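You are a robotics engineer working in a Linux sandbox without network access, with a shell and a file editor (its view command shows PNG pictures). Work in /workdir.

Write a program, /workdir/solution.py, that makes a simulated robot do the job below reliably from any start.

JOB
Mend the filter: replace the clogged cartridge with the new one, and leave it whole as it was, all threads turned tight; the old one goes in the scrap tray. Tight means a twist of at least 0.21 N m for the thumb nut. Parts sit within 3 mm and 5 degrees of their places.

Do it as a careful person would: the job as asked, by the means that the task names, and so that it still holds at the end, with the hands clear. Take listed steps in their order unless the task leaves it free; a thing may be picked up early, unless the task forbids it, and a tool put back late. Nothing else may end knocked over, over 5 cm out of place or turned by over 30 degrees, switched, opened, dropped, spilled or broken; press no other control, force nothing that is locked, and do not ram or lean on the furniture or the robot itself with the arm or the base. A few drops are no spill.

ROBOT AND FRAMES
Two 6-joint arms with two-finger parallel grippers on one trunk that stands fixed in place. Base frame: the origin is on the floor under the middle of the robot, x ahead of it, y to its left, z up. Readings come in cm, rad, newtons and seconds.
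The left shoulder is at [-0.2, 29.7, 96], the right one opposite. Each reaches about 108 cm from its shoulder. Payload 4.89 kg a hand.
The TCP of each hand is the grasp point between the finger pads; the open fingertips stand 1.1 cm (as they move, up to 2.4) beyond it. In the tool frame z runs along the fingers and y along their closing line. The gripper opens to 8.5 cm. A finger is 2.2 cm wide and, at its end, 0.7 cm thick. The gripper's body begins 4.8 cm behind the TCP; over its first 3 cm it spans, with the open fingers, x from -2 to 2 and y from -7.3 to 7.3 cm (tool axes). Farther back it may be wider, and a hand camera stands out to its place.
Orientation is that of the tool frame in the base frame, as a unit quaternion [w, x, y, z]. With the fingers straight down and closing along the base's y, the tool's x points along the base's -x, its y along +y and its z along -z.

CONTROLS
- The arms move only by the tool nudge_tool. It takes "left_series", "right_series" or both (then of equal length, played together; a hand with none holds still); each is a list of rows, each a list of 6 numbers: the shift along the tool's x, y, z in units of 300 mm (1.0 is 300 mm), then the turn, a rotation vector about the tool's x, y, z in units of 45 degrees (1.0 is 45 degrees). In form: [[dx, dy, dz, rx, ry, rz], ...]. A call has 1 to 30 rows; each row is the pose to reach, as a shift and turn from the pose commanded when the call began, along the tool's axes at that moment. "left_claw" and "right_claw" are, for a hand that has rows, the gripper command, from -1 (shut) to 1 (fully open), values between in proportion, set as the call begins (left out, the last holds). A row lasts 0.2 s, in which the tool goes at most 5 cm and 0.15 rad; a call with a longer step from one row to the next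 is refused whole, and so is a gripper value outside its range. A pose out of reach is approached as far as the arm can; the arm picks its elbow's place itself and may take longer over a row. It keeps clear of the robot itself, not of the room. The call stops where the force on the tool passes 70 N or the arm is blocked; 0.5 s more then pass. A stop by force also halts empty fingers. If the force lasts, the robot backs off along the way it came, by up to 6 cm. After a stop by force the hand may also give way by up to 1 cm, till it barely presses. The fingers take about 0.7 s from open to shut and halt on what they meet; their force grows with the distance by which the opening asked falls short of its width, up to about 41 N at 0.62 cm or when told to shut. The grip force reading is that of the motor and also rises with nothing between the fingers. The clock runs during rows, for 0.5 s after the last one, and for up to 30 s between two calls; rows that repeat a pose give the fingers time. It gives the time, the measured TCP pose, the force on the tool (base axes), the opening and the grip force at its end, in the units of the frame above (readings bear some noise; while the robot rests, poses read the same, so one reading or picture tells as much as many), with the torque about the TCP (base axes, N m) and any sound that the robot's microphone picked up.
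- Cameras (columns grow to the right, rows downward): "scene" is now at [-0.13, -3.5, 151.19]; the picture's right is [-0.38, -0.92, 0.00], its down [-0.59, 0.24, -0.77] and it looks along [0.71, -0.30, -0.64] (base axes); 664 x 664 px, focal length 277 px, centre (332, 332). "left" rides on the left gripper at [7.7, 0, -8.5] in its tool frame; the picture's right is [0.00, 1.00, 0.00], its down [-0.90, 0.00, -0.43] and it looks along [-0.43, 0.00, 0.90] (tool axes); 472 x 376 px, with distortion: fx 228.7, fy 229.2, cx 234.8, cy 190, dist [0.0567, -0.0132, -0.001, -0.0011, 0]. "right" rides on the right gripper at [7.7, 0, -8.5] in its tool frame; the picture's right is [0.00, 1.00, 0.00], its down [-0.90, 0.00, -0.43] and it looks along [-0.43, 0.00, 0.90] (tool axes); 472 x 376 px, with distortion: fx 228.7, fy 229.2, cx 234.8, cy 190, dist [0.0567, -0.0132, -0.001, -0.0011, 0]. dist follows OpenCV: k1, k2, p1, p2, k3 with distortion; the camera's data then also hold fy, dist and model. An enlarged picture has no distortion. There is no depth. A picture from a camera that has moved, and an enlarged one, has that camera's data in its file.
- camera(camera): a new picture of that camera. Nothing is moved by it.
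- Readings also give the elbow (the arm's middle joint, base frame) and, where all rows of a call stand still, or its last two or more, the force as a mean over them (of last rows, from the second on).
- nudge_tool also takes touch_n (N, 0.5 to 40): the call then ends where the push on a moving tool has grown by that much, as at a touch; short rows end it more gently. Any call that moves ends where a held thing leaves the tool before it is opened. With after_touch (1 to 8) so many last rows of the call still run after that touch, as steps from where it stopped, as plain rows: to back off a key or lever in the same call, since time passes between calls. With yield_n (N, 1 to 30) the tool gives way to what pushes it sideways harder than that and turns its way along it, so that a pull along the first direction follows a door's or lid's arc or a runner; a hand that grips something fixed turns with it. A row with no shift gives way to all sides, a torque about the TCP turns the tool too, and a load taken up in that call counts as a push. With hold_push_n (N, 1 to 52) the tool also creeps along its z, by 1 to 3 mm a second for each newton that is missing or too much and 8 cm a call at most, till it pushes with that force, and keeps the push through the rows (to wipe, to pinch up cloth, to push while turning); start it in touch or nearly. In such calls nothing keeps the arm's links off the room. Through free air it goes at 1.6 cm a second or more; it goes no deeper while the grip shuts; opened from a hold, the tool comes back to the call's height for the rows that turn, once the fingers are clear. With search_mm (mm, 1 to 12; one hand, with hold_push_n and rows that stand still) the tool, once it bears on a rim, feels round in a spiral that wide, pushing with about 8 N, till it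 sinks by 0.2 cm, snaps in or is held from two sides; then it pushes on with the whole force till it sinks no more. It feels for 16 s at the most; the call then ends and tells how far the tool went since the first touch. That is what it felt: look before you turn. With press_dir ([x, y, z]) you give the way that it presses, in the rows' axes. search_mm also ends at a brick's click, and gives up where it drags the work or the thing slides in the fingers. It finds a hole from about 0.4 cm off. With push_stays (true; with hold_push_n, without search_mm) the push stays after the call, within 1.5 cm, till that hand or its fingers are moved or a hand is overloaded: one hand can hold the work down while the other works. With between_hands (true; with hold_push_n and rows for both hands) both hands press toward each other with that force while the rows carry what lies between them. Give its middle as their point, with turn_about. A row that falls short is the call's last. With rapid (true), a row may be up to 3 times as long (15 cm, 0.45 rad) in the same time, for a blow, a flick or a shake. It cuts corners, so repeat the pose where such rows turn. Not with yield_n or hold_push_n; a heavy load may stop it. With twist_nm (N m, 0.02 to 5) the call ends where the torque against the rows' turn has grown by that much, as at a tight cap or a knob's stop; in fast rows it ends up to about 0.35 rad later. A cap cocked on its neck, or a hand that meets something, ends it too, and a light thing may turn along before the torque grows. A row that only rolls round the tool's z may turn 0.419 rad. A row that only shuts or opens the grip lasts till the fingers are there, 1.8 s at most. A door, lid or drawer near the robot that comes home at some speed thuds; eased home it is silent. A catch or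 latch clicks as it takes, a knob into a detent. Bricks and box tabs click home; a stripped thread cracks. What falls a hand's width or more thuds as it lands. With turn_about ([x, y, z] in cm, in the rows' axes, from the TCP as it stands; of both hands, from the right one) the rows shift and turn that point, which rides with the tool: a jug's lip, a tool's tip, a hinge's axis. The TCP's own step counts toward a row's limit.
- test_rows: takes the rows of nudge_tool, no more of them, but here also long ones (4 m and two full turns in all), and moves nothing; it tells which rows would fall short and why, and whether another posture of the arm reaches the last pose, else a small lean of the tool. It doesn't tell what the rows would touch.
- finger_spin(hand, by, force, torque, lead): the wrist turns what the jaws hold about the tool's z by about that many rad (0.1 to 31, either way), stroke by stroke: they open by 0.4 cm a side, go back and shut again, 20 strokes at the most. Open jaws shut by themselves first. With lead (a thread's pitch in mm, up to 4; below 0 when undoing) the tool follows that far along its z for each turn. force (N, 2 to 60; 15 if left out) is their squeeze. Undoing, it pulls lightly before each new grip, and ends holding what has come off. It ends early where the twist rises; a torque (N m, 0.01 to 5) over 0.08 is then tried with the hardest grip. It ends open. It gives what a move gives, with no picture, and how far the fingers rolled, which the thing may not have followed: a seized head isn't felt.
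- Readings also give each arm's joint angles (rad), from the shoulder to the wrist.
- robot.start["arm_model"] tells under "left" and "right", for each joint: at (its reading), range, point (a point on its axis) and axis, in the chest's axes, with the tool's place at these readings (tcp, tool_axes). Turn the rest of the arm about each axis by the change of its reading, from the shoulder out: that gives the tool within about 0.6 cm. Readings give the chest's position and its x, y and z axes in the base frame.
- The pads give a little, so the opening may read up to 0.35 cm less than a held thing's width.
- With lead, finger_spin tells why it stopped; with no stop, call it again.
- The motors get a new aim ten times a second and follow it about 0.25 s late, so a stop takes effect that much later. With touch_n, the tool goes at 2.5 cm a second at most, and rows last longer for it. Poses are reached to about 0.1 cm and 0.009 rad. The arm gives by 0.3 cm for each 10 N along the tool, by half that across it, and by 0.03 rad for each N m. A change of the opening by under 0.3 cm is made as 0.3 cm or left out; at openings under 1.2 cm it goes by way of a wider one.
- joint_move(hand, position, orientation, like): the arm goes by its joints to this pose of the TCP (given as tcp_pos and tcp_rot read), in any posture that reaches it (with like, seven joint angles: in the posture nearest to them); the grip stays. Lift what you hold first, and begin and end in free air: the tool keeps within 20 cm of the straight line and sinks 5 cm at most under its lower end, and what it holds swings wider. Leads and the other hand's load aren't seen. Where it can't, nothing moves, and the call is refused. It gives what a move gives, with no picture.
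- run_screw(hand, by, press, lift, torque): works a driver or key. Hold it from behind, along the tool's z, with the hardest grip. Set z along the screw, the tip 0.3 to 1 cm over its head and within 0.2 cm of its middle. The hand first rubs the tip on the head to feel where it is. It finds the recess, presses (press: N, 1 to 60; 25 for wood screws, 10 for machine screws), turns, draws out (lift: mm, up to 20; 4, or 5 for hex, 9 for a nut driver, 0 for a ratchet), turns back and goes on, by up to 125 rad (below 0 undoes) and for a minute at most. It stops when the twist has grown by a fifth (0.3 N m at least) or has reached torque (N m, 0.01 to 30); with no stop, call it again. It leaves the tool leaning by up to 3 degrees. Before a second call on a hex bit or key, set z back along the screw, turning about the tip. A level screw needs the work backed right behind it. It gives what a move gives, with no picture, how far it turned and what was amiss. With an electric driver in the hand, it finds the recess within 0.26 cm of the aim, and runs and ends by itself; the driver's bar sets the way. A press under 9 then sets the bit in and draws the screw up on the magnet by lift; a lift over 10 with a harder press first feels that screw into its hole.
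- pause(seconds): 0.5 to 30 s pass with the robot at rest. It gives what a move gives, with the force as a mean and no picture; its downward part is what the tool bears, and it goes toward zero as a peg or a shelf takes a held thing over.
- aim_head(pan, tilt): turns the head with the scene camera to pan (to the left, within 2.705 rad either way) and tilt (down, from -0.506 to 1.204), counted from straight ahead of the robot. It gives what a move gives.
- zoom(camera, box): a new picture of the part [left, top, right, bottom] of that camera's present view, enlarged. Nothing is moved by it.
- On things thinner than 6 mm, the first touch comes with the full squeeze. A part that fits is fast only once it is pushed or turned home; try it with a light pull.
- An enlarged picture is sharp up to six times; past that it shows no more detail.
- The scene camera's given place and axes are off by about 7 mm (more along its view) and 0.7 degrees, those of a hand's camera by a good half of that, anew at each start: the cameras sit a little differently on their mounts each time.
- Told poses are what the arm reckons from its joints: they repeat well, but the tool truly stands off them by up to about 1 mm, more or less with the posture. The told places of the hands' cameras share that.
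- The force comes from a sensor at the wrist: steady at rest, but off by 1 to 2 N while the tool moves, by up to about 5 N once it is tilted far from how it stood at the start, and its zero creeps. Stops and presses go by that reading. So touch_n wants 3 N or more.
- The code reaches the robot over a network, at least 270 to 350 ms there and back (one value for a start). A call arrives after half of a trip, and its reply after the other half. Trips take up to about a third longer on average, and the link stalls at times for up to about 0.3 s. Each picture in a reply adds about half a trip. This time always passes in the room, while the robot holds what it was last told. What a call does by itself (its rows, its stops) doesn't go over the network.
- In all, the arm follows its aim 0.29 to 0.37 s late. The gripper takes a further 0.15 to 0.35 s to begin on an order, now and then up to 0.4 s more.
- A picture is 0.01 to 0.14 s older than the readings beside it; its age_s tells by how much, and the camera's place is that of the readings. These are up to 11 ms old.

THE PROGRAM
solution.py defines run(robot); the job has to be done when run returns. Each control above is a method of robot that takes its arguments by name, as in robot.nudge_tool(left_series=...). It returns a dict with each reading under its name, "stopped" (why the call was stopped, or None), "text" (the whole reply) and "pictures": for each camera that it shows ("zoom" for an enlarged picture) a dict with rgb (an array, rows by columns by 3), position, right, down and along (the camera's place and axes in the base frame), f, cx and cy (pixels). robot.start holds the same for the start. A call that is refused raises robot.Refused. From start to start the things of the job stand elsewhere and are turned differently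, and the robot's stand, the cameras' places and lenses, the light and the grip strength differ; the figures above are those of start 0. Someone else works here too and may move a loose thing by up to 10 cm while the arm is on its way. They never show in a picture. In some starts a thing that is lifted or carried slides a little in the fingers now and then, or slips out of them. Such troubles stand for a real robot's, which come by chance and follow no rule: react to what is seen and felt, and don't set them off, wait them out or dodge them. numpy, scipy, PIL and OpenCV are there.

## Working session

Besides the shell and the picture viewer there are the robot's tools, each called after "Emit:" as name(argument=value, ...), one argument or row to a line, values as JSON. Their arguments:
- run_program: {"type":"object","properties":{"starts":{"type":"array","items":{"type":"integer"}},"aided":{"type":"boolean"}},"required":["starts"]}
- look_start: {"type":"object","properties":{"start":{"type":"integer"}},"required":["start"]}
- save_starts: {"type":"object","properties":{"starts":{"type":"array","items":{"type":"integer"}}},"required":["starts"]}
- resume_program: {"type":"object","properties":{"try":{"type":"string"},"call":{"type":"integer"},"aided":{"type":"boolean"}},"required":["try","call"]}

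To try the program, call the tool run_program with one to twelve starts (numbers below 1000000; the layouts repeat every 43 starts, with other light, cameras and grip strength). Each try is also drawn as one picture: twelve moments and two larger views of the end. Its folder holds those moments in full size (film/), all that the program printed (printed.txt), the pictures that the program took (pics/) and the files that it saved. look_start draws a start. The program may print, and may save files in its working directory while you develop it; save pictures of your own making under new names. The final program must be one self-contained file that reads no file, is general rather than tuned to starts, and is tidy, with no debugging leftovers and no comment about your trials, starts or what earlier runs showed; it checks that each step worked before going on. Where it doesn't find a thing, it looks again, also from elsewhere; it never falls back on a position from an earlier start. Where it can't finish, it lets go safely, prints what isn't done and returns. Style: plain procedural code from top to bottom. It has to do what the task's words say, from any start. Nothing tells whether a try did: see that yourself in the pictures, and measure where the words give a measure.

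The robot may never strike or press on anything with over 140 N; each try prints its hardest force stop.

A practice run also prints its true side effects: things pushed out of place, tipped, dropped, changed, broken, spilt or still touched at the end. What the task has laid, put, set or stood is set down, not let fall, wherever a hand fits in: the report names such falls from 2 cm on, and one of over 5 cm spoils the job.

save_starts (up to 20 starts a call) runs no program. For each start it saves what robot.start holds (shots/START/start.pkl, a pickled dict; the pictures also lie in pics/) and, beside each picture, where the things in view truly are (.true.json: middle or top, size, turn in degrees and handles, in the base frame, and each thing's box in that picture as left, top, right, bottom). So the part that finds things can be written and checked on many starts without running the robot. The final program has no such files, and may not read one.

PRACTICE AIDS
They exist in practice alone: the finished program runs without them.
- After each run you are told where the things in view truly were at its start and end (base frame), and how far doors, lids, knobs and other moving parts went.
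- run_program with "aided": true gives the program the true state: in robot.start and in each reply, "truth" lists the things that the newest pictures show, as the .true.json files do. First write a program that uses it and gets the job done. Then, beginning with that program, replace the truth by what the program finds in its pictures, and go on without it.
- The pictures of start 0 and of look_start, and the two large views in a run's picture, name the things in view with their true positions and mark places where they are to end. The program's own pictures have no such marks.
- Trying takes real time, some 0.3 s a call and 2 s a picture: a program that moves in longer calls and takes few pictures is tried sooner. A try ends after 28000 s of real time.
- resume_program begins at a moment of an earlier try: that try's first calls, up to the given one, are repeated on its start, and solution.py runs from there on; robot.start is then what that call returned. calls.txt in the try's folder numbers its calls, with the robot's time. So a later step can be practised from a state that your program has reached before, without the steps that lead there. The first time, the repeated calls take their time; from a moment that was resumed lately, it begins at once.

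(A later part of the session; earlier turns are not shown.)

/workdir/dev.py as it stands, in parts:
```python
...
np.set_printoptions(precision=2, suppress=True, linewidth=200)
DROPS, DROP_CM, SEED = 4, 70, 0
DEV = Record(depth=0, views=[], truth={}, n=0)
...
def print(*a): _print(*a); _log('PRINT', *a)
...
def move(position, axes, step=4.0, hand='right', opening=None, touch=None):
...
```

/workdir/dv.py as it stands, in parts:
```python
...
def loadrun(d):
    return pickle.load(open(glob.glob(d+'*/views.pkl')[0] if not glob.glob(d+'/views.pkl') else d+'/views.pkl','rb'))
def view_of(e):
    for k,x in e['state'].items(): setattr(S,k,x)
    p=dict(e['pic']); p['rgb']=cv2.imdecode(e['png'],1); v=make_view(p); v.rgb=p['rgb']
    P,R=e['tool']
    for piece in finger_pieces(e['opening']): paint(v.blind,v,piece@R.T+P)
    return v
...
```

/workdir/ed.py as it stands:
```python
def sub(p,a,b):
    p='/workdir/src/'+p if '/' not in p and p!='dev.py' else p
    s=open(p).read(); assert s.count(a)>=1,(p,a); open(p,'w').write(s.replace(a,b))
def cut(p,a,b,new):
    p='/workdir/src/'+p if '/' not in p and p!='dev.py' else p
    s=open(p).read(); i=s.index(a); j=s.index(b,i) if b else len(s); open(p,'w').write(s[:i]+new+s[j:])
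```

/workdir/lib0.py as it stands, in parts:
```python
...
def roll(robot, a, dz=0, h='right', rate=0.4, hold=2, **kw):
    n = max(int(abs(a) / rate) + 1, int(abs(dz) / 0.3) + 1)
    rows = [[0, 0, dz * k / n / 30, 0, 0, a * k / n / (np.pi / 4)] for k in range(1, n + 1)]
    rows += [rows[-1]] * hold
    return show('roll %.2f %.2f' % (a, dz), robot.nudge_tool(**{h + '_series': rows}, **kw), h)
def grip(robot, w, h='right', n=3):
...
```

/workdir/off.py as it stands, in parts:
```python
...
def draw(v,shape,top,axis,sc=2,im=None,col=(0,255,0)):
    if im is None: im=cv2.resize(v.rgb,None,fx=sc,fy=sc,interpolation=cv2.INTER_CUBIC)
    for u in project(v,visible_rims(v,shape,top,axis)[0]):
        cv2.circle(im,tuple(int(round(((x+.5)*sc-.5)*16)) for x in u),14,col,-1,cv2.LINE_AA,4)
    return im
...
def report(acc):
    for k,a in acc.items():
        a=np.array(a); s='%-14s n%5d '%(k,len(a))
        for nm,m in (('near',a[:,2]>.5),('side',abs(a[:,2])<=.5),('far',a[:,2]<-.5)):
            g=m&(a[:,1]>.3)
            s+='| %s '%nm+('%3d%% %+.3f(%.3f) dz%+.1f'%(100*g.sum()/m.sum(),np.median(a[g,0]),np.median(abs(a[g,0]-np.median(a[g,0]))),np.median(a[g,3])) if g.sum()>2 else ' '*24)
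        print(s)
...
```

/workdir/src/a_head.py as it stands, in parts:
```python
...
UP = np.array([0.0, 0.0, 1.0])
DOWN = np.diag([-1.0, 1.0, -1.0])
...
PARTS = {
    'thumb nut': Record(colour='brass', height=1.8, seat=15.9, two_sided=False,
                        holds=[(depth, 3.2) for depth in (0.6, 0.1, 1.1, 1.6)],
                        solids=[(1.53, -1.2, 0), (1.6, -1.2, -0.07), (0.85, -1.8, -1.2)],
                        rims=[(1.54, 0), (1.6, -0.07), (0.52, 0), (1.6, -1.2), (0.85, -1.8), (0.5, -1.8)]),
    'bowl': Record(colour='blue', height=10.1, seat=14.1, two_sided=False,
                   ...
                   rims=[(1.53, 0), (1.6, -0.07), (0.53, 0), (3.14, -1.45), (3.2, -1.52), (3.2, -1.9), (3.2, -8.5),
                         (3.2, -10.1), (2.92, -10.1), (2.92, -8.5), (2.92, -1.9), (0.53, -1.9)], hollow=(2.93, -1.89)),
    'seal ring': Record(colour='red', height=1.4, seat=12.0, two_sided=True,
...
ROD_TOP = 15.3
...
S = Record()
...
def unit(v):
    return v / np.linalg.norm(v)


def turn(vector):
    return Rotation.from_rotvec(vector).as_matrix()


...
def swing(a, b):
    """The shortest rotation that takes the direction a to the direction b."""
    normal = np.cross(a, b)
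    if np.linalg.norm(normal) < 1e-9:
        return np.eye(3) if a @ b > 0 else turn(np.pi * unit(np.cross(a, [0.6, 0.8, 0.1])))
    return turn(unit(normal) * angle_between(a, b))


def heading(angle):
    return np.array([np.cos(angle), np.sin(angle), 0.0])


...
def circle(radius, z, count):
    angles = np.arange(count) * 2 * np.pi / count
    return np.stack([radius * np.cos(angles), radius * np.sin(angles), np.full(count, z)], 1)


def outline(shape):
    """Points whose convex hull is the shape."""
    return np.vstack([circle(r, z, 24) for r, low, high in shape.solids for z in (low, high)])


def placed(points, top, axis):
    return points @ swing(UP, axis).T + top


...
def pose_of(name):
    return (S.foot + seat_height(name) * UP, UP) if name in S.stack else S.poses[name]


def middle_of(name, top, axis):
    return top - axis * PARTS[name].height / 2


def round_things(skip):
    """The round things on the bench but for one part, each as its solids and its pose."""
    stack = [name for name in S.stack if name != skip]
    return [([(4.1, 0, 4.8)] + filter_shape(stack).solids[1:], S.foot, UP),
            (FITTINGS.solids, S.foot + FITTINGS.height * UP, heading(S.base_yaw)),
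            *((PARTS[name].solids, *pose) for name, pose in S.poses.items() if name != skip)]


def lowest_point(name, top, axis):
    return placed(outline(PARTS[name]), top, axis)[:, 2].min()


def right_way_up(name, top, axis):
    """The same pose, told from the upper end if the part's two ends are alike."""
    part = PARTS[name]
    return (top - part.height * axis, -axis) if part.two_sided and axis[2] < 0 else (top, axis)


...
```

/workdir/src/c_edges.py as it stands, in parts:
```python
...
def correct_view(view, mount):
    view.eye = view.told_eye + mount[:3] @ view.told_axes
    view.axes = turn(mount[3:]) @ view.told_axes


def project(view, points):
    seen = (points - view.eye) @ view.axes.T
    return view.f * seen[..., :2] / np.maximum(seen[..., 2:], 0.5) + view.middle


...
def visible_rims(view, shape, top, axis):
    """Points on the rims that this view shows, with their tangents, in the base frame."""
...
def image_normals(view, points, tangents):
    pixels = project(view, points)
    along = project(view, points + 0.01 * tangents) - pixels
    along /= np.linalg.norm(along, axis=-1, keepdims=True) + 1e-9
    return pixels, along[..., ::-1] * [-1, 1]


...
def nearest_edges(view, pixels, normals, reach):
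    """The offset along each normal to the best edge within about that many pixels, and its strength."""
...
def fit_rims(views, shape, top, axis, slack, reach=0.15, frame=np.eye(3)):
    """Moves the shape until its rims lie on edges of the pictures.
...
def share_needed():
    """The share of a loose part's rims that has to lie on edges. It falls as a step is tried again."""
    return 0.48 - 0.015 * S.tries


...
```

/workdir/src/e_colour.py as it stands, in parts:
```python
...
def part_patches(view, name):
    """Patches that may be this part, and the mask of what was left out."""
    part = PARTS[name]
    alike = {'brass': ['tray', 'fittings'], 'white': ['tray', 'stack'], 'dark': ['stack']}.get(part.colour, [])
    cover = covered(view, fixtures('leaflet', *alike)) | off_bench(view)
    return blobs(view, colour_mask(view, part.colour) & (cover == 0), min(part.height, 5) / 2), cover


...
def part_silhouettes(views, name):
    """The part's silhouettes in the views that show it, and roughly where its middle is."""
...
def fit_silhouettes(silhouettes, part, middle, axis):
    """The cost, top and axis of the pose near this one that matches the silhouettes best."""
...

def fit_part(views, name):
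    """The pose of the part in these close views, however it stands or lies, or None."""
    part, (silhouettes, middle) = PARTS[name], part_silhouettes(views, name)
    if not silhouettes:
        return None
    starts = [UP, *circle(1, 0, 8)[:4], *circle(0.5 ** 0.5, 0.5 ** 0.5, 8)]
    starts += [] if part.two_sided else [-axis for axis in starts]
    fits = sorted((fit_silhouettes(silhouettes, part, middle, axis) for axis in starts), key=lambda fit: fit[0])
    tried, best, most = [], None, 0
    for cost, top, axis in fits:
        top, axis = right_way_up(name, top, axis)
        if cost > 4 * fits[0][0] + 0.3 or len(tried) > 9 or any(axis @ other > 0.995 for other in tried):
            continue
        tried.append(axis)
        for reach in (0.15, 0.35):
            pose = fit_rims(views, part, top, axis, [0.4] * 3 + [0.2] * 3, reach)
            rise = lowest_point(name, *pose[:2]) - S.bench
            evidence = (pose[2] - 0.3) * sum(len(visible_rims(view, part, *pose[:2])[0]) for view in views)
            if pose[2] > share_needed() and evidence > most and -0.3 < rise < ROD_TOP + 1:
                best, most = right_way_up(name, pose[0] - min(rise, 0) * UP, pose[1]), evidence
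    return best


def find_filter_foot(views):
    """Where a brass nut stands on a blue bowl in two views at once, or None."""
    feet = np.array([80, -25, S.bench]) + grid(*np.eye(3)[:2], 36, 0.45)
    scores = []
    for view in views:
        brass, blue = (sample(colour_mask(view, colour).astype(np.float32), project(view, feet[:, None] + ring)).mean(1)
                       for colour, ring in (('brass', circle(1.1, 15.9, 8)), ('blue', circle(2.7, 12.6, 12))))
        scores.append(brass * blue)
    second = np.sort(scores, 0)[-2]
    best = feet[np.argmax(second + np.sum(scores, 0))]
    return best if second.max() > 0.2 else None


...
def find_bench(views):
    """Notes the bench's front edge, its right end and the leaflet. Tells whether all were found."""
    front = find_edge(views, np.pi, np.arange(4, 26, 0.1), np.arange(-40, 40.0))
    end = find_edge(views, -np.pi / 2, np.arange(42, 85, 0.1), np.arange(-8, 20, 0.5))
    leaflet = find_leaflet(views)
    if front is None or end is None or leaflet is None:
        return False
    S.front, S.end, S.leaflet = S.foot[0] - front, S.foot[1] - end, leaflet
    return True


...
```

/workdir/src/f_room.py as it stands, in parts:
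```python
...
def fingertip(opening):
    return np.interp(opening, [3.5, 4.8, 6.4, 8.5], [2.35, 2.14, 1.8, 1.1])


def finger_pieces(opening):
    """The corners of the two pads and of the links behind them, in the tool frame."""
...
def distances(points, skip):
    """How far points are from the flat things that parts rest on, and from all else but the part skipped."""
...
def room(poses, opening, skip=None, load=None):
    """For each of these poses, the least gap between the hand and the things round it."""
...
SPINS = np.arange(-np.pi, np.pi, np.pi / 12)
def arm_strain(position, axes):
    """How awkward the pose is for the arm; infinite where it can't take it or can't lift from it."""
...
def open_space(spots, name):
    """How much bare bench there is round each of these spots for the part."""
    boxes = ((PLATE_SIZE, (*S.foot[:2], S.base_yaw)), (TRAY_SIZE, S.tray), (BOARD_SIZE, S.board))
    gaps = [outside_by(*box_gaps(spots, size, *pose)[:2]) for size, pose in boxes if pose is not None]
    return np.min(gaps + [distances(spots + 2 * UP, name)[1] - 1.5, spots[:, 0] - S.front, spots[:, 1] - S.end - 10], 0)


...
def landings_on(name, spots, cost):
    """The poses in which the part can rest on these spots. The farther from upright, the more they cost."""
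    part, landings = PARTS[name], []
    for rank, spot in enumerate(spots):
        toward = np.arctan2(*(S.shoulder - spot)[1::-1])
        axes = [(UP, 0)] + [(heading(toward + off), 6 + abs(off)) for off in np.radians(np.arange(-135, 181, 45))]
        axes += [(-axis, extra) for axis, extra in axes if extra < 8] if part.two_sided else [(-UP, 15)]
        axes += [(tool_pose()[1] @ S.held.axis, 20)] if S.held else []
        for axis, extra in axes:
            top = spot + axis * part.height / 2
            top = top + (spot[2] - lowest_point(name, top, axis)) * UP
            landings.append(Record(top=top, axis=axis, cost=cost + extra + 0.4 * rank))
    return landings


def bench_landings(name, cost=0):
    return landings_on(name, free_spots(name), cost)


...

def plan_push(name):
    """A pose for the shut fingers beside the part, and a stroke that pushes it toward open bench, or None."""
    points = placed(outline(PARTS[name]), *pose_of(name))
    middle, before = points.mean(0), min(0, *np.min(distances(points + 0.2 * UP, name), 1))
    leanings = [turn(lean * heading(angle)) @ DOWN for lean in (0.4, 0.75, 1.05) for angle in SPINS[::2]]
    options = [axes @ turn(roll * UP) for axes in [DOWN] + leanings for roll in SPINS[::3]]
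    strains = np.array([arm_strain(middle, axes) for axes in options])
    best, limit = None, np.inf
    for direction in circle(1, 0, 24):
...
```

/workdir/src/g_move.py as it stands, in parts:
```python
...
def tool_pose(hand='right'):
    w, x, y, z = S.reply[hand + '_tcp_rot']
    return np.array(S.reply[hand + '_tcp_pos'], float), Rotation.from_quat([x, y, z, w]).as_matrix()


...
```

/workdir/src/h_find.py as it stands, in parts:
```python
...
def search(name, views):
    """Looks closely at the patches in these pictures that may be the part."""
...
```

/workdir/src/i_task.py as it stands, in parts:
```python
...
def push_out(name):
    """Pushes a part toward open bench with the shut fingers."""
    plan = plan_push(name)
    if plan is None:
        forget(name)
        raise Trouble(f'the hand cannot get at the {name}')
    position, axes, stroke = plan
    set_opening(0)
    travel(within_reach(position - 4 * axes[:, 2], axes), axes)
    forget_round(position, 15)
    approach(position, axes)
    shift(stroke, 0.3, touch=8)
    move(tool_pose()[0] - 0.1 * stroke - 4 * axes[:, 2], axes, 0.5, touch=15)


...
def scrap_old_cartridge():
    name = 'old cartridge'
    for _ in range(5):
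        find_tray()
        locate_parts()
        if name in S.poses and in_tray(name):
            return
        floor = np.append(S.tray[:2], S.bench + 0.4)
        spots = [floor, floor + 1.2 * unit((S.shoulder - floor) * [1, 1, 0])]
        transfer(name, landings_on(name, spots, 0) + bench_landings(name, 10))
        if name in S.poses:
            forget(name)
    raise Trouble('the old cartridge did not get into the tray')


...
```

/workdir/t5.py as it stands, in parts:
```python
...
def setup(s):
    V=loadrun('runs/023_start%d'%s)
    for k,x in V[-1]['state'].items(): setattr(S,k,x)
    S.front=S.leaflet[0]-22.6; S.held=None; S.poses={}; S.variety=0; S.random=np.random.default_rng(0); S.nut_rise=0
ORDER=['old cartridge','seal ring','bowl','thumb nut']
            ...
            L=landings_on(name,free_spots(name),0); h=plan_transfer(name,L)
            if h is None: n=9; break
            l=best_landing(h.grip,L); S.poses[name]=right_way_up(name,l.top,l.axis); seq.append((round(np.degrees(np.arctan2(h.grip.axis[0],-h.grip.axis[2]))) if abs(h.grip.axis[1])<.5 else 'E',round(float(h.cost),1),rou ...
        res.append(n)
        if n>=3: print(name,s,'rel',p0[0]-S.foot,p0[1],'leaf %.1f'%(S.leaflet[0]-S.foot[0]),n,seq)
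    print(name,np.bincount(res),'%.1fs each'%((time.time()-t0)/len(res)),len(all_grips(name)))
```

```bash
cd /workdir && python - <<'E'
from ed import *
sub('/workdir/dv.py',"    p=dict(e['pic'])","    S.tries=0; S.random=np.random.default_rng(0)\n    if 'end' not in e['state']: S.end=None if S.leaflet is None else S.leaflet[1]-63\n    p=dict(e['pic'])")
sub('/workdir/t5.py',"S.variety=0","S.tries=0; S.end=S.leaflet[1]-63")
E
cat > t9.py <<'E'
# refit all logged close looks: python t9.py glob [names]
import re,time; from dv import *
def cases(pat):
    for d in sorted(glob.glob(pat)):
        if not glob.glob(d+'/views.pkl'): continue
        V=loadrun(d)
        for l in open(d+'/log.txt'):
            m=re.search(r'part views \[([\d, ]+)\] (thumb nut|bowl|seal ring|old cartridge|new cartridge) (.*)',l)
            if m: yield d,V,[int(x) for x in m[1].split(',')],m[2],m[3]
TRUE = {'thumb nut': 'thumb nut', 'bowl': 'filter bowl', 'seal ring': 'seal ring', 'old cartridge': 'clogged cartridge', 'new cartridge': 'new cartridge'}
if __name__=='__main__':
  seen=set(); n=0
  for d,V,ns,name,rest in cases(sys.argv[1]):
    if len(sys.argv)>2 and name not in sys.argv[2]: continue
    t=next((V[k]['truth'].get(TRUE[name]) for k in ns if TRUE[name] in V[k]['truth']),None)
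    key=(d,name,str(t and t['centre']),tuple(np.round(V[ns[0]]['tool'][0]/3)))
    if key in seen: continue
    seen.add(key)
    views=[view_of(V[k]) for k in ns]
    for v in views: v.things=round_things(name)
    t0=time.time(); r=fit_part(views,name); dt=time.time()-t0; n+=1
    s=''
    if r is not None:
        c=middle_of(name,*r); tilt=np.degrees(np.arccos(r[1][2])); sh=fit_rims(views,PARTS[name],*r,[.01]*6,0.03)[2]
        s='%s tilt %.0f share %.2f'%(c,tilt,sh)
        if t:
            tt=min(t['tilt'],180-t['tilt']) if PARTS[name].two_sided else t['tilt']
            e=np.linalg.norm(c-t['centre']); s+=' err %.2f %.0f'%(e,tilt-tt)
            if e<.3 and abs(tilt-tt)<4 and sh>.58 and 'v' not in sys.argv: continue
    print(d[5:],ns,name,s,t and (t['centre'],t['tilt']),'%.1fs'%dt)
  print(n)
E
cat > t8.py <<'E'
from dv import *
for d in sorted(glob.glob('runs/02[34]*')):
    V=loadrun(d); st=V[-1]['state']; views=[view_of(V[k]) for k in range(3)]
    S.foot,S.mount,S.bench=st['foot'],st['mount'],st['bench']
    for v in views: correct_view(v,S.mount)
    print(d,find_bench(views),'%.1f %.1f %.1f'%(S.front,st['front'],S.end),S.leaflet-st['leaflet'])
acc={}
V=loadrun('runs/024_start12')
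for n in (23,24,28,29,38,39,26,34,35,36,41,59,60):
    e=V[n]; v=view_of(e); sh,t,a,s=max(e['fits'],key=lambda f:f[3]); t,a,s2=fit_rims([v],PARTS['bowl'],t,a,[.2]*3+[.03]*3); print(n,'%.2f %.2f'%(s,s2),end='; ')
    for r,z in PARTS['bowl'].rims:
        sh=Record(**vars(PARTS['bowl'])); sh.rims=[(r,z)]
        p,tt=visible_rims(v,sh,t,a)
        if len(p)<3: continue
        u,nn=image_normals(v,p,tt); sc=v.f/np.median((p-v.eye)@v.axes[2]); o,st=nearest_edges(v,u,nn,max(0.05*sc,1.5)); rad=np.cross(tt,a)
        dr=np.sum((project(v,p+.01*rad)-u)*nn,1)/.01; dz=np.sum((project(v,p+.01*a)-u)*nn,1)/.01; side=np.sum(rad*unit(v.eye-t-a*((v.eye-t)@a)),1)
        for i in range(len(p)): acc.setdefault((r,z),[]).append((o[i]/dr[i],st[i],side[i],dz[i]/dr[i]))
print(); report(acc)
E
python t8.py; python t9.py 'runs/02[34]*'
```

```text
runs/023_start1 True 70.9 70.9 -84.0 [-0.07  0.39 -0.01]
runs/023_start10 True 70.7 70.7 -84.1 [0.08 0.1  0.  ]
runs/023_start13 True 70.8 70.7 -93.9 [-0.04  0.03  0.  ]
runs/023_start2 True 70.8 70.8 -93.8 [0.06 0.06 0.  ]
runs/023_start3 True 70.7 70.8 -84.0 [-0.08  0.12 -0.01]
runs/023_start4 True 70.6 70.6 -83.8 [-0.03  0.15  0.  ]
runs/023_start42 True 70.5 70.6 -83.9 [0.   0.04 0.  ]
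runs/023_start5 True 71.0 71.0 -84.2 [ 0.02 -0.01  0.  ]
runs/023_start6 True 61.0 49.7 -55.7 [-0.06  0.04  0.  ]
runs/023_start7 True 76.1 76.1 -89.1 [-0.08  0.06  0.  ]
runs/023_start8 True 65.9 50.3 -84.0 [ 0.17 -0.25  0.01]
runs/023_start9 True 65.8 65.9 -84.4 [0.04 0.17 0.  ]
runs/024_start11 True 65.8 65.8 -94.0 [ 0.09 -0.21  0.  ]
runs/024_start12 True 70.9 70.8 -84.2 [-0.    0.02  0.  ]
runs/024_start7 True 76.1 76.0 -89.0 [0.   0.06 0.  ]
runs/024_start8 True 66.0 65.9 -84.1 [0.03 0.02 0.  ]
23 0.66 0.73; 24 0.66 0.74; 28 0.68 0.75; 29 0.68 0.71; 38 0.69 0.73; 39 0.69 0.73; 26 0.66 0.73; 34 0.82 0.64; 35 0.84 0.59; 36 0.78 0.55; 41 0.75 0.74; 59 0.70 0.74; 60 0.70 0.73; 
(1.53, 0)      n  338 | near 100% +0.055(0.070) dz-0.3| side  98% +0.018(0.035) dz+0.2| far 100% -0.022(0.041) dz+3.3
(1.6, -0.07)   n  276 | near 100% -0.032(0.077) dz-0.3| side 100% -0.016(0.023) dz+0.1| far 100% -0.015(0.008) dz+0.3
(0.53, 0)      n  196 | near 100% +0.020(0.023) dz-2.8| side  98% -0.005(0.027) dz+0.0| far 100% -0.029(0.061) dz+3.0
(3.14, -1.45)  n  471 | near  99% +0.000(0.057) dz-0.2| side  96% +0.032(0.014) dz+0.3| far 100% +0.016(0.009) dz+0.5
(3.2, -1.52)   n  452 | near  97% -0.027(0.094) dz-0.2| side  98% -0.012(0.015) dz+0.1| far 100% -0.018(0.004) dz+0.4
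(3.2, -1.9)    n  300 | near 100% -0.005(0.060) dz-0.2| side 100% -0.015(0.022) dz-0.0| far                         
(3.2, -8.5)    n  369 | near  91% -0.007(0.027) dz-0.2| side 100% -0.006(0.043) dz-0.0| far                         
(3.2, -10.1)   n  511 | near  99% +0.005(0.030) dz-0.1| side  98% -0.023(0.036) dz-0.5| far 100% -0.030(0.023) dz-1.8
(2.92, -10.1)  n  289 | near  64% +0.071(0.029) dz+1.9| side  98% -0.002(0.062) dz-0.8| far  99% +0.042(0.125) dz-1.8
(2.92, -8.5)   n  116 | near                         | side  96% +0.056(0.021) dz-0.7| far 100% +0.043(0.015) dz-1.4
024_start7 [31, 32] bowl  ([94.0, -14.2, 79.2], 149) 1.2s
024_start7 [33, 34] bowl  ([94.0, -14.2, 79.2], 149) 1.2s
024_start7 [40, 41] bowl  ([94.0, -14.2, 79.2], 149) 0.8s
024_start7 [44, 45] bowl  ([94.0, -14.2, 79.2], 149) 0.7s
024_start7 [68, 69] bowl  ([94.0, -14.2, 79.2], 149) 0.6s
024_start8 [23, 24] thumb nut [ 78.44 -12.68  74.98] tilt 1 share 0.69 None 1.0s
024_start8 [26, 27] bowl [ 78.11 -26.38  85.84] tilt 17 share 0.71 None 0.5s
024_start8 [34, 35] bowl [ 74.68 -19.51  79.22] tilt 2 share 0.64 None 0.6s
024_start8 [44, 45] thumb nut [ 78.4  -12.63  74.98] tilt 1 share 0.71 None 0.9s
024_start8 [47, 48] bowl [ 74.55 -19.35  79.22] tilt 2 share 0.61 None 0.6s
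024_start8 [50, 51] seal ring [79.49 -2.66 74.8 ] tilt 1 share 0.65 None 0.5s
024_start8 [53, 54] old cartridge  None 0.1s
024_start8 [55, 56] old cartridge  None 0.0s
024_start8 [58, 59] old cartridge  None 1.1s
024_start8 [60, 61] old cartridge  None 0.7s
024_start8 [62, 63] old cartridge [ 87.09 -10.45  76.46] tilt 90 share 0.74 None 0.4s
024_start8 [69, 70] old cartridge [78.3  16.92 76.84] tilt 90 share 0.78 None 0.3s
024_start8 [78, 79] thumb nut  None 1.0s
024_start8 [80, 81] thumb nut [ 78.48 -12.57  74.98] tilt 1 share 0.64 None 1.0s
024_start8 [83, 84] bowl [ 74.56 -19.36  79.23] tilt 2 share 0.58 None 0.7s
024_start8 [86, 87] seal ring [ 77.58 -14.98  75.85] tilt 45 share 0.73 None 0.6s
024_start8 [88, 89] seal ring [ 77.58 -14.99  75.85] tilt 45 share 0.74 None 0.5s
024_start8 [92, 93] seal ring [ 77.57 -14.97  75.85] tilt 45 share 0.78 None 0.7s
024_start8 [94, 95] seal ring [ 77.59 -14.99  75.85] tilt 45 share 0.66 None 0.6s
45
```

```bash
cd /workdir && python - <<'E'
from ed import *
sub('a_head.py',"(2.92, -10.1), (2.92, -8.5), (2.92, -1.9), (0.53, -1.9)], hollow=(2.93, -1.89))","(2.97, -10.1), (2.97, -8.5), (2.97, -1.9), (0.53, -1.9)], hollow=(2.98, -1.89))")
sub('e_colour.py',"np.arange(42, 85, 0.1), np.arange(-8, 20, 0.5)","np.arange(48, 85, 0.1), np.arange(-8, 24, 0.5)")
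E
cat > dp.py <<'E'
# debug a part fit: python dp.py run name n1 n2 ..
from dv import *
V=loadrun(sys.argv[1]); name=sys.argv[2]; ns=[int(x) for x in sys.argv[3:]]
views=[view_of(V[k]) for k in ns]; part=PARTS[name]
for v in views: v.things=round_things(name)
print({k:(t['centre'],t['tilt']) for k,t in V[ns[0]]['truth'].items() if name.split()[-1] in k})
fits=[]; f0=M.fit_rims
def fr(*a,**k):
    r=f0(*a,**k); fits.append(r); print('  from',middle_of(name,a[2],a[3]),a[3],'->',middle_of(name,*r[:2]),r[1],'%.2f'%r[2],sum(len(visible_rims(v,part,*r[:2])[0]) for v in views),'rise %.2f'%(lowest_point(name,*r[:2])-S.bench)); return r
M.fit_rims=fr
r=fit_part(views,name); print(r and (middle_of(name,*r),r[1]))
r=r or (max(fits,key=lambda f:f[2])[:2] if fits else None)
sil={id(s.view):s for s in part_silhouettes(views,name)[0]}; ims=[]
for v in views:
    im=v.rgb.copy(); found,cover=part_patches(v,name)
    cv2.drawContours(im,cv2.findContours(cover,cv2.RETR_LIST,cv2.CHAIN_APPROX_NONE)[0],-1,(255,0,255),1)
    for b in found: cv2.polylines(im,[b.pixels.astype(np.int32)],True,(0,255,255),1)
    if id(v) in sil:
        for p,o in zip(sil[id(v)].beyond,sil[id(v)].own): cv2.circle(im,tuple(int(x) for x in p),4,(255,255,0) if o else (255,0,0),-1)
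    if r: draw(v,part,r[0],r[1],1,im)
    ims.append(cv2.resize(im,(560,446),interpolation=cv2.INTER_AREA))
cv2.imwrite('v/a.png',np.hstack(ims)[...,::-1])
E
python dp.py runs/024_start7 bowl 40 41 47; python t8.py | head -16 | cut -c1-50 | tr '\n' ';'
```

```text
{'filter bowl': ([94.0, -14.2, 79.2], 149)}
  from [ 93.12 -14.55  80.42] [-0.44 -0.    0.9 ] -> [ 93.02 -14.6   80.39] [-0.44  0.02  0.9 ] 0.41 876 rise 0.40
  from [ 93.12 -14.55  80.42] [-0.44 -0.    0.9 ] -> [ 93.07 -14.56  80.41] [-0.47 -0.    0.89] 0.41 899 rise 0.41
  from [ 93.92 -14.57  79.16] [ 0.48 -0.01 -0.88] -> [ 93.9  -14.54  78.95] [ 0.47  0.   -0.88] 0.48 857 rise -0.27
  from [ 93.92 -14.57  79.16] [ 0.48 -0.01 -0.88] -> [ 94.   -14.21  79.07] [ 0.5   0.09 -0.86] 0.71 877 rise -0.11
  from [ 93.61 -14.64  79.19] [ 0.39 -0.01 -0.92] -> [ 93.66 -14.61  79.19] [ 0.41 -0.01 -0.91] 0.40 872 rise -0.09
  from [ 93.61 -14.64  79.19] [ 0.39 -0.01 -0.92] -> [ 93.7  -14.57  78.92] [ 0.42 -0.01 -0.91] 0.44 865 rise -0.36
  from [ 94.04 -14.62  83.24] [-0.92  0.03 -0.4 ] -> [ 94.01 -14.67  83.29] [-0.92  0.02 -0.4 ] 0.21 564 rise 4.89
  from [ 94.04 -14.62  83.24] [-0.92  0.03 -0.4 ] -> [ 94.01 -14.69  83.27] [-0.89  0.06 -0.45] 0.22 506 rise 4.77
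(array([ 94.  , -14.21,  79.17]), array([ 0.5 ,  0.09, -0.86]))
runs/023_start1 True 70.9 70.9 -84.0 [-0.07  0.39 ;runs/023_start10 True 70.7 70.7 -83.9 [0.08 0.1  0;runs/023_start13 True 70.8 70.7 -93.8 [-0.04  0.03;runs/023_start2 True 70.8 70.8 -93.8 [0.06 0.06 0.;runs/023_start3 True 70.7 70.8 -83.8 [-0.08  0.12 ;runs/023_start4 True 70.6 70.6 -83.7 [-0.03  0.15 ;runs/023_start42 True 70.5 70.6 -83.8 [0.   0.04 0;runs/023_start5 True 71.0 71.0 -84.1 [ 0.02 -0.01 ;runs/023_start6 True 61.0 49.7 -83.9 [-0.06  0.04 ;runs/023_start7 True 76.1 76.1 -89.0 [-0.08  0.06 ;runs/023_start8 True 65.9 50.3 -84.0 [ 0.17 -0.25 ;runs/023_start9 True 65.8 65.9 -84.2 [0.04 0.17 0.;runs/024_start11 True 65.8 65.8 -93.9 [ 0.09 -0.21;runs/024_start12 True 70.9 70.8 -84.1 [-0.    0.02;runs/024_start7 True 76.1 76.0 -88.9 [0.   0.06 0.;runs/024_start8 True 66.0 65.9 -84.0 [0.03 0.02 0.;
```

View /workdir/v/a.png

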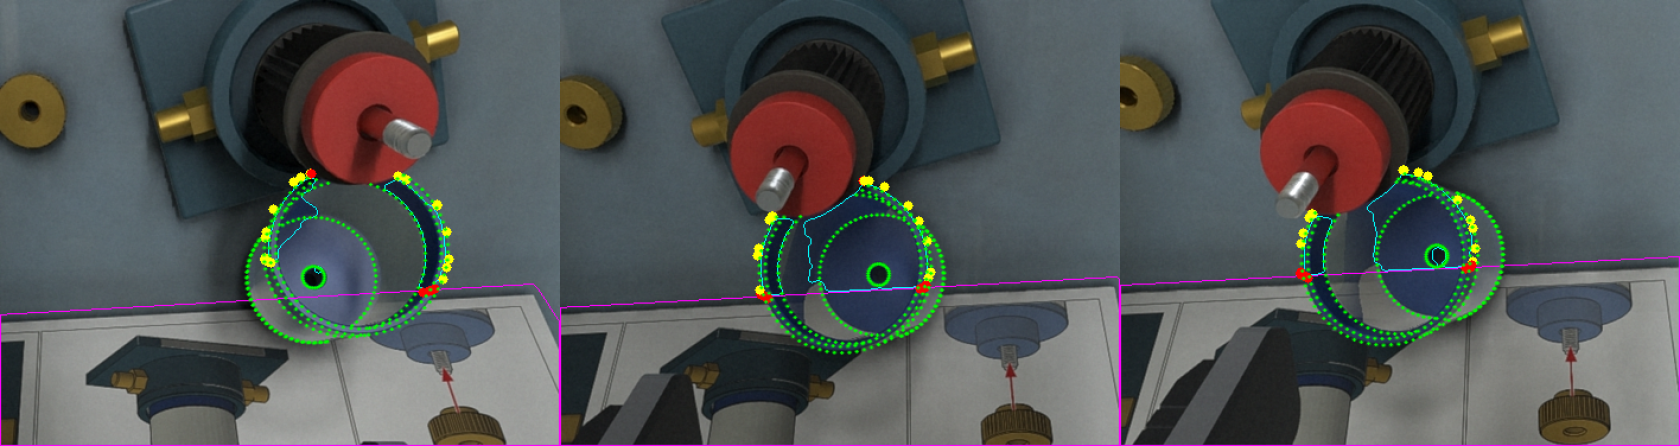

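```bash
cd /workdir && python - <<'E'
from ed import *
cut('e_colour.py','def fit_part(','def find_filter_foot','''def refine_part(views, name, top, axis, reach):
    """The pose near this one that lays the rims on edges, with its share and how much speaks for it."""
    part = PARTS[name]
    top, axis, share = fit_rims(views, part, top, axis, [0.4] * 3 + [0.2] * 3, reach)
    rise = lowest_point(name, top, axis) - S.bench
    share *= -0.3 < rise < ROD_TOP + 1
    count = sum(len(visible_rims(view, part, top, axis)[0]) for view in views)
    return Record(top=top - min(rise, 0) * UP, axis=axis, share=share, evidence=(share - 0.25) * count)


def fit_part(views, name):
    """The pose of the part in these close views, however it stands or lies, or None."""
    part, (silhouettes, middle) = PARTS[name], part_silhouettes(views, name)
    if not silhouettes:
        return None
    starts = [UP, *circle(1, 0, 8)[:4], *circle(0.5 ** 0.5, 0.5 ** 0.5, 8)]
    starts += [] if part.two_sided else [-axis for axis in starts]
    guesses = sorted((fit_silhouettes(silhouettes, part, middle, axis) for axis in starts), key=lambda guess: guess[0])
    tried, fits = [], []
    for cost, top, axis in guesses:
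        top, axis = right_way_up(name, top, axis)
        if cost < 4 * guesses[0][0] + 0.3 and len(tried) < 10 and all(axis @ other < 0.995 for other in tried):
            tried.append(axis)
            fits += [refine_part(views, name, top, axis, reach) for reach in (0.15, 0.35)]
    fits.sort(key=lambda fit: -fit.evidence)
    for fit in fits[:4] if fits[0].share < 0.62 else ():
        for pivot in (fit.top, fit.top - part.height * fit.axis):
            for tip in Rotation.from_rotvec(circle(0.15, 0, 4) @ swing(UP, fit.axis).T).as_matrix():
                fits.append(refine_part(views, name, pivot + tip @ (fit.top - pivot), tip @ fit.axis, 0.3))
    best = max(fits, key=lambda fit: fit.evidence)
    return right_way_up(name, best.top, best.axis) if best.share > share_needed() else None


''')
sub('/workdir/t5.py',"            if h is None: n=9; break\n","""            if h is None:
                t1=time.time(); pl=plan_push(name)
                if pl is None: n=9; break
                S.poses[name]=(top+pl[2]*.8,axis); seq.append(('push',_s(pl[2]),'lean %.0f'%np.degrees(np.arccos(-pl[1][2,2])),'%.1fs'%(time.time()-t1))); continue
""")
sub('/workdir/t5.py',"ORDER=","_s=lambda a:np.array2string(a[:2],precision=0)\nORDER=")
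sub('/workdir/t5.py',"if n>=3:","if n>=4 or any(x[0]=='push' for x in seq):")
E
(python t9.py 'runs/024_start7' bowl; python t5.py "seal ring" 1 40) > /tmp/o1 & python t5.py "thumb nut" 2 40; wait; cat /tmp/o1
```

```text
024_start7 [31, 32] bowl  ([94.0, -14.2, 79.2], 149) 2.7s
024_start7 [33, 34] bowl  ([94.0, -14.2, 79.2], 149) 3.3s
024_start7 [40, 41] bowl [ 94.   -14.23  79.22] tilt 150 share 0.58 err 0.04 1 ([94.0, -14.2, 79.2], 149) 2.5s
024_start7 [44, 45] bowl  ([94.0, -14.2, 79.2], 149) 2.3s
5Traceback (most recent call last):
  File "/workdir/t5.py", line 34, in <module>
    L=landings_on(name,free_spots(name),0); h=plan_transfer(name,L)
                       ~~~~~~~~~~^^^^^^
  File "<string>", line 822, in free_spots
AttributeError: 'types.SimpleNamespace' object has no attribute 'blocked_spots'
Traceback (most recent call last):
  File "/workdir/t5.py", line 34, in <module>
    L=landings_on(name,free_spots(name),0); h=plan_transfer(name,L)
                       ~~~~~~~~~~^^^^^^
  File "<string>", line 822, in free_spots
AttributeError: 'types.SimpleNamespace' object has no attribute 'blocked_spots'
```

```bash
cd /workdir && sed -i 's/S.tries=0;/S.tries=0; S.blocked_spots=[];/' t5.py; python t5.py "seal ring" 1 40 > /tmp/o1 & python t5.py "thumb nut" 2 40; wait; cat /tmp/o1; python dp.py runs/024_start7 bowl 31 32 33 | head -12
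```

```text
thumb nut 6 rel [9.37 6.64 1.59] [0.16 0.99 0.  ] leaf 12.5 4 [('E', 2.1, 6.3), ('E', 0.3, 6.3), ('E', 0.3, 6.3), ('E', 0.3, 6.3), ('E', 0.3, 6.3)]
thumb nut 2 rel [ 7.02 -3.01  1.8 ] [0. 0. 1.] leaf 8.6 9 []
thumb nut [11  6 12  9  1  0  0  0  0  1] 1.2s each 141
seal ring 13 rel [8.31 2.29 1.9 ] [-0.22 -0.98  0.  ] leaf 10.1 4 [('push', '[-0. -6.]', 'lean 43', '0.6s'), ('push', '[0. 6.]', 'lean 43', '0.4s'), ('push', '[-0. -6.]', 'lean 43', '0.6s'), ('push', '[0. 6.]', 'lean 43', '0.4s'), ('push', '[-0. -6.]', 'lean 43', '0.6s')]
seal ring [26 13  0  0  1] 0.6s each 172
{'filter bowl': ([94.0, -14.2, 79.2], 149)}
  from [ 93.99 -15.02  80.03] [-0.64  0.11  0.76] -> [ 93.79 -15.1   80.1 ] [-0.63  0.14  0.77] 0.37 907 rise 0.13
  from [ 93.99 -15.02  80.03] [-0.64  0.11  0.76] -> [ 93.76 -15.16  80.1 ] [-0.62  0.16  0.77] 0.38 897 rise 0.12
  from [ 93.53 -15.08  79.97] [-0.49  0.14  0.86] -> [ 93.58 -15.05  80.08] [-0.51  0.16  0.84] 0.36 820 rise 0.05
  from [ 93.53 -15.08  79.97] [-0.49  0.14  0.86] -> [ 93.38 -14.99  80.36] [-0.52  0.16  0.84] 0.43 804 rise 0.33
  from [ 94.3  -14.81  80.4 ] [-0.77  0.03  0.64] -> [ 94.12 -14.79  80.5 ] [-0.75  0.03  0.66] 0.36 920 rise 0.71
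  from [ 94.3  -14.81  80.4 ] [-0.77  0.03  0.64] -> [ 94.12 -14.77  80.53] [-0.75  0.02  0.66] 0.35 914 rise 0.74
  from [ 94.99 -15.28  78.96] [ 0.65 -0.13 -0.75] -> [ 94.95 -15.35  79.07] [ 0.65 -0.15 -0.74] 0.38 856 rise 0.24
  from [ 94.99 -15.28  78.96] [ 0.65 -0.13 -0.75] -> [ 94.78 -15.46  79.11] [ 0.62 -0.18 -0.76] 0.41 851 rise 0.22
  from [ 95.31 -15.24  79.41] [ 0.73 -0.13 -0.67] -> [ 95.26 -15.22  79.34] [ 0.72 -0.12 -0.69] 0.39 850 rise 0.55
  from [ 95.31 -15.24  79.41] [ 0.73 -0.13 -0.67] -> [ 95.25 -15.21  79.32] [ 0.71 -0.12 -0.69] 0.39 855 rise 0.53
  from [ 93.97 -15.35  78.85] [ 0.42 -0.16 -0.89] -> [ 94.11 -15.41  78.49] [ 0.43 -0.16 -0.89] 0.38 828 rise -0.74
```

View /workdir/v/a.png

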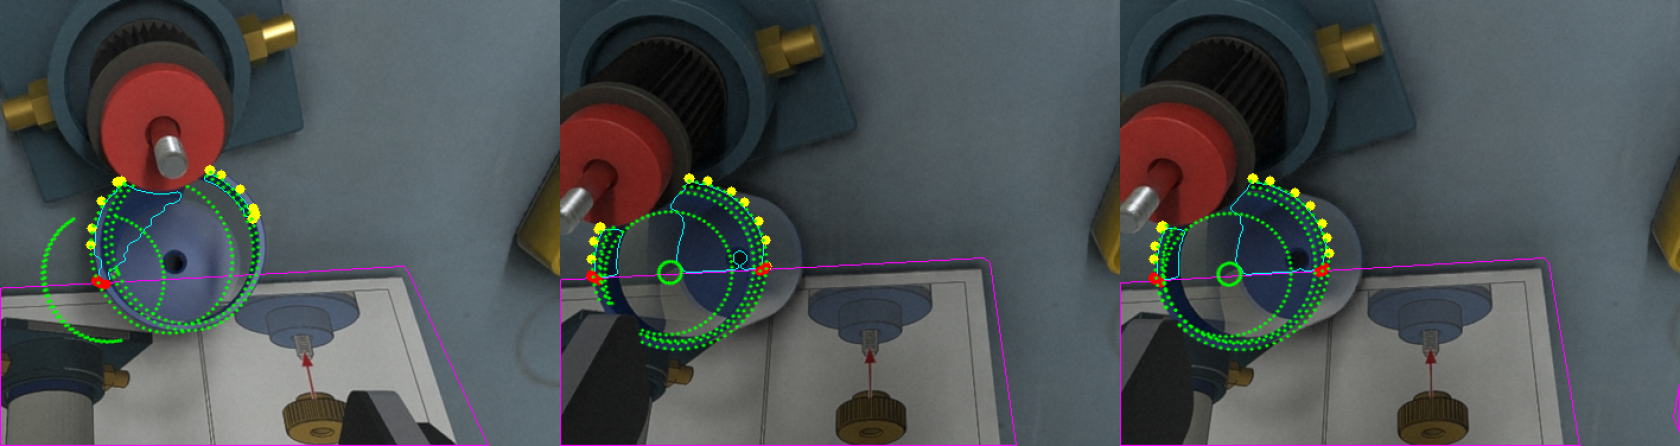

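```bash
cd /workdir && python - <<'E'
from ed import *
sub('f_room.py',"6 + abs(off))","10 + abs(off))")
sub('f_room.py',"if extra < 8] if part.two_sided else [(-UP, 15)]","if extra < 12] if part.two_sided else [(-UP, 20)]")
sub('f_room.py',"S.held.axis, 20)]","S.held.axis, 26)]")
sub('i_task.py',"bench_landings(name, 10)","bench_landings(name, 16)")
cut('f_room.py','def plan_push',None,'''def push_strokes(name, points):
    """The strokes along which the part can slide, each with a cost that is low if it ends on open bench."""
    middle, raised, strokes = points.mean(0), points + 0.2 * UP, []
    before = min(0, np.min(distances(raised, name)))
    for stroke in np.vstack([circle(6, 0, 24), circle(11, 0, 24)]):
        jam = max(0, before - np.min(distances(np.vstack([raised + t * stroke for t in np.arange(1, 8) / 8]), name)))
        goal = np.append((middle + 0.85 * stroke)[:2], S.bench)
        if jam < 0.8 and goal[0] > min(middle[0] - 0.1, S.front + 7):
            strokes.append((stroke, 4 * jam + 0.1 * np.linalg.norm(stroke) + max(0, 5 - open_space(goal[None], name)[0])))
    return sorted(strokes, key=lambda item: item[1])


def plan_push(name):
    """A pose for the shut fingers beside the part, and a stroke that pushes it toward open bench, or None."""
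    points, corners = placed(outline(PARTS[name]), *pose_of(name)), np.vstack(finger_pieces(0))
    middle, best, limit = points.mean(0), None, np.inf
    leanings = [turn(lean * heading(angle)) @ DOWN for lean in (0.3, 0.55, 0.8, 1.05) for angle in SPINS[::2]]
    options = [axes @ turn(roll * UP) for axes in [DOWN] + leanings for roll in SPINS[::2]]
    strains = np.array([arm_strain(middle, axes) for axes in options])
    for stroke, cost in push_strokes(name, points):
        run_up = ((middle - points) @ unit(stroke)).max() + 1.8
        for k in np.argsort(strains):
            if cost + strains[k] >= limit:
                break
            axes = options[k]
            position = middle - run_up * unit(stroke) - fingertip(0) * axes[:, 2]
            position[2] = max(position[2], points[:, 2].min() + 0.4 - (corners @ axes[2]).min())
            gap = room([(position, axes), (position - 4 * axes[:, 2], axes)], 0).min()
            if gap > 0.2:
                gap = min(gap + 0.5, *room([(position + t * stroke, axes) for t in np.arange(1, 7) / 6], 0, name))
                total = cost + strains[k] + 1.5 * max(0, 1.2 - gap)
                if gap > 0.2 and total < limit:
                    best, limit = (position, axes, stroke), total
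    return best


''')
sub('i_task.py',"move(tool_pose()[0] - 0.1 * stroke - 4","move(tool_pose()[0] - 0.5 * unit(stroke) - 4")
sub('dev.py',"DROPS, DROP_CM, SEED = 4, 70, 0","DROPS, DROP_CM, SEED = 0, 70, 0")
E
python t5.py "seal ring" 1 60 > /tmp/o1 & python t5.py "thumb nut" 2 50; wait; cat /tmp/o1; sh build.sh dev
```

```text
thumb nut 6 rel [9.37 6.64 1.59] [0.16 0.99 0.  ] leaf 12.5 4 [('E', 2.1, 10.3), ('E', 0.3, 10.3), ('E', 0.3, 10.3), ('E', 0.3, 10.3), ('E', 0.3, 10.3)]
thumb nut 2 rel [ 7.02 -3.01  1.8 ] [0. 0. 1.] leaf 8.6 9 [('push', '[0. 6.]', 'lean 46', '1.8s')]
thumb nut 6 rel [ 8.1  -4.84  1.8 ] [0. 0. 1.] leaf 12.5 1 [('push', '[ -3. -11.]', 'lean 17', '0.6s')]
thumb nut 6 rel [-3.85 14.22  1.6 ] [ 1.   -0.03  0.  ] leaf 12.5 4 [('E', 1.4, 10.3), ('E', 0.3, 10.3), ('E', 0.3, 10.3), ('E', 0.3, 10.3), ('E', 0.3, 10.3)]
thumb nut 6 rel [8.13 6.65 1.6 ] [0.66 0.75 0.  ] leaf 12.5 4 [('E', 2.2, 10.3), ('E', 0.3, 10.3), ('E', 0.3, 10.3), ('E', 0.3, 10.3), ('E', 0.3, 10.3)]
thumb nut 2 rel [5.48 3.33 2.9 ] [0. 0. 1.] leaf 8.6 9 []
thumb nut [15  8 12 10  3  0  0  0  0  2] 1.4s each 141
seal ring 13 rel [8.31 2.29 1.9 ] [-0.22 -0.98  0.  ] leaf 10.1 4 [('push', '[-2. -6.]', 'lean 32', '0.8s'), ('push', '[0. 6.]', 'lean 17', '0.5s'), ('push', '[-0. -6.]', 'lean 46', '1.0s'), ('push', '[0. 6.]', 'lean 17', '0.5s'), ('push', '[-0. -6.]', 'lean 46', '1.1s')]
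seal ring 3 rel [-2.85  5.62  2.5 ] [0. 0. 1.] leaf 8.2 1 [('push', '[ 6. 10.]', 'lean 60', '2.2s')]
seal ring [38 19  2  0  1] 0.6s each 172
1723 solution.py
```

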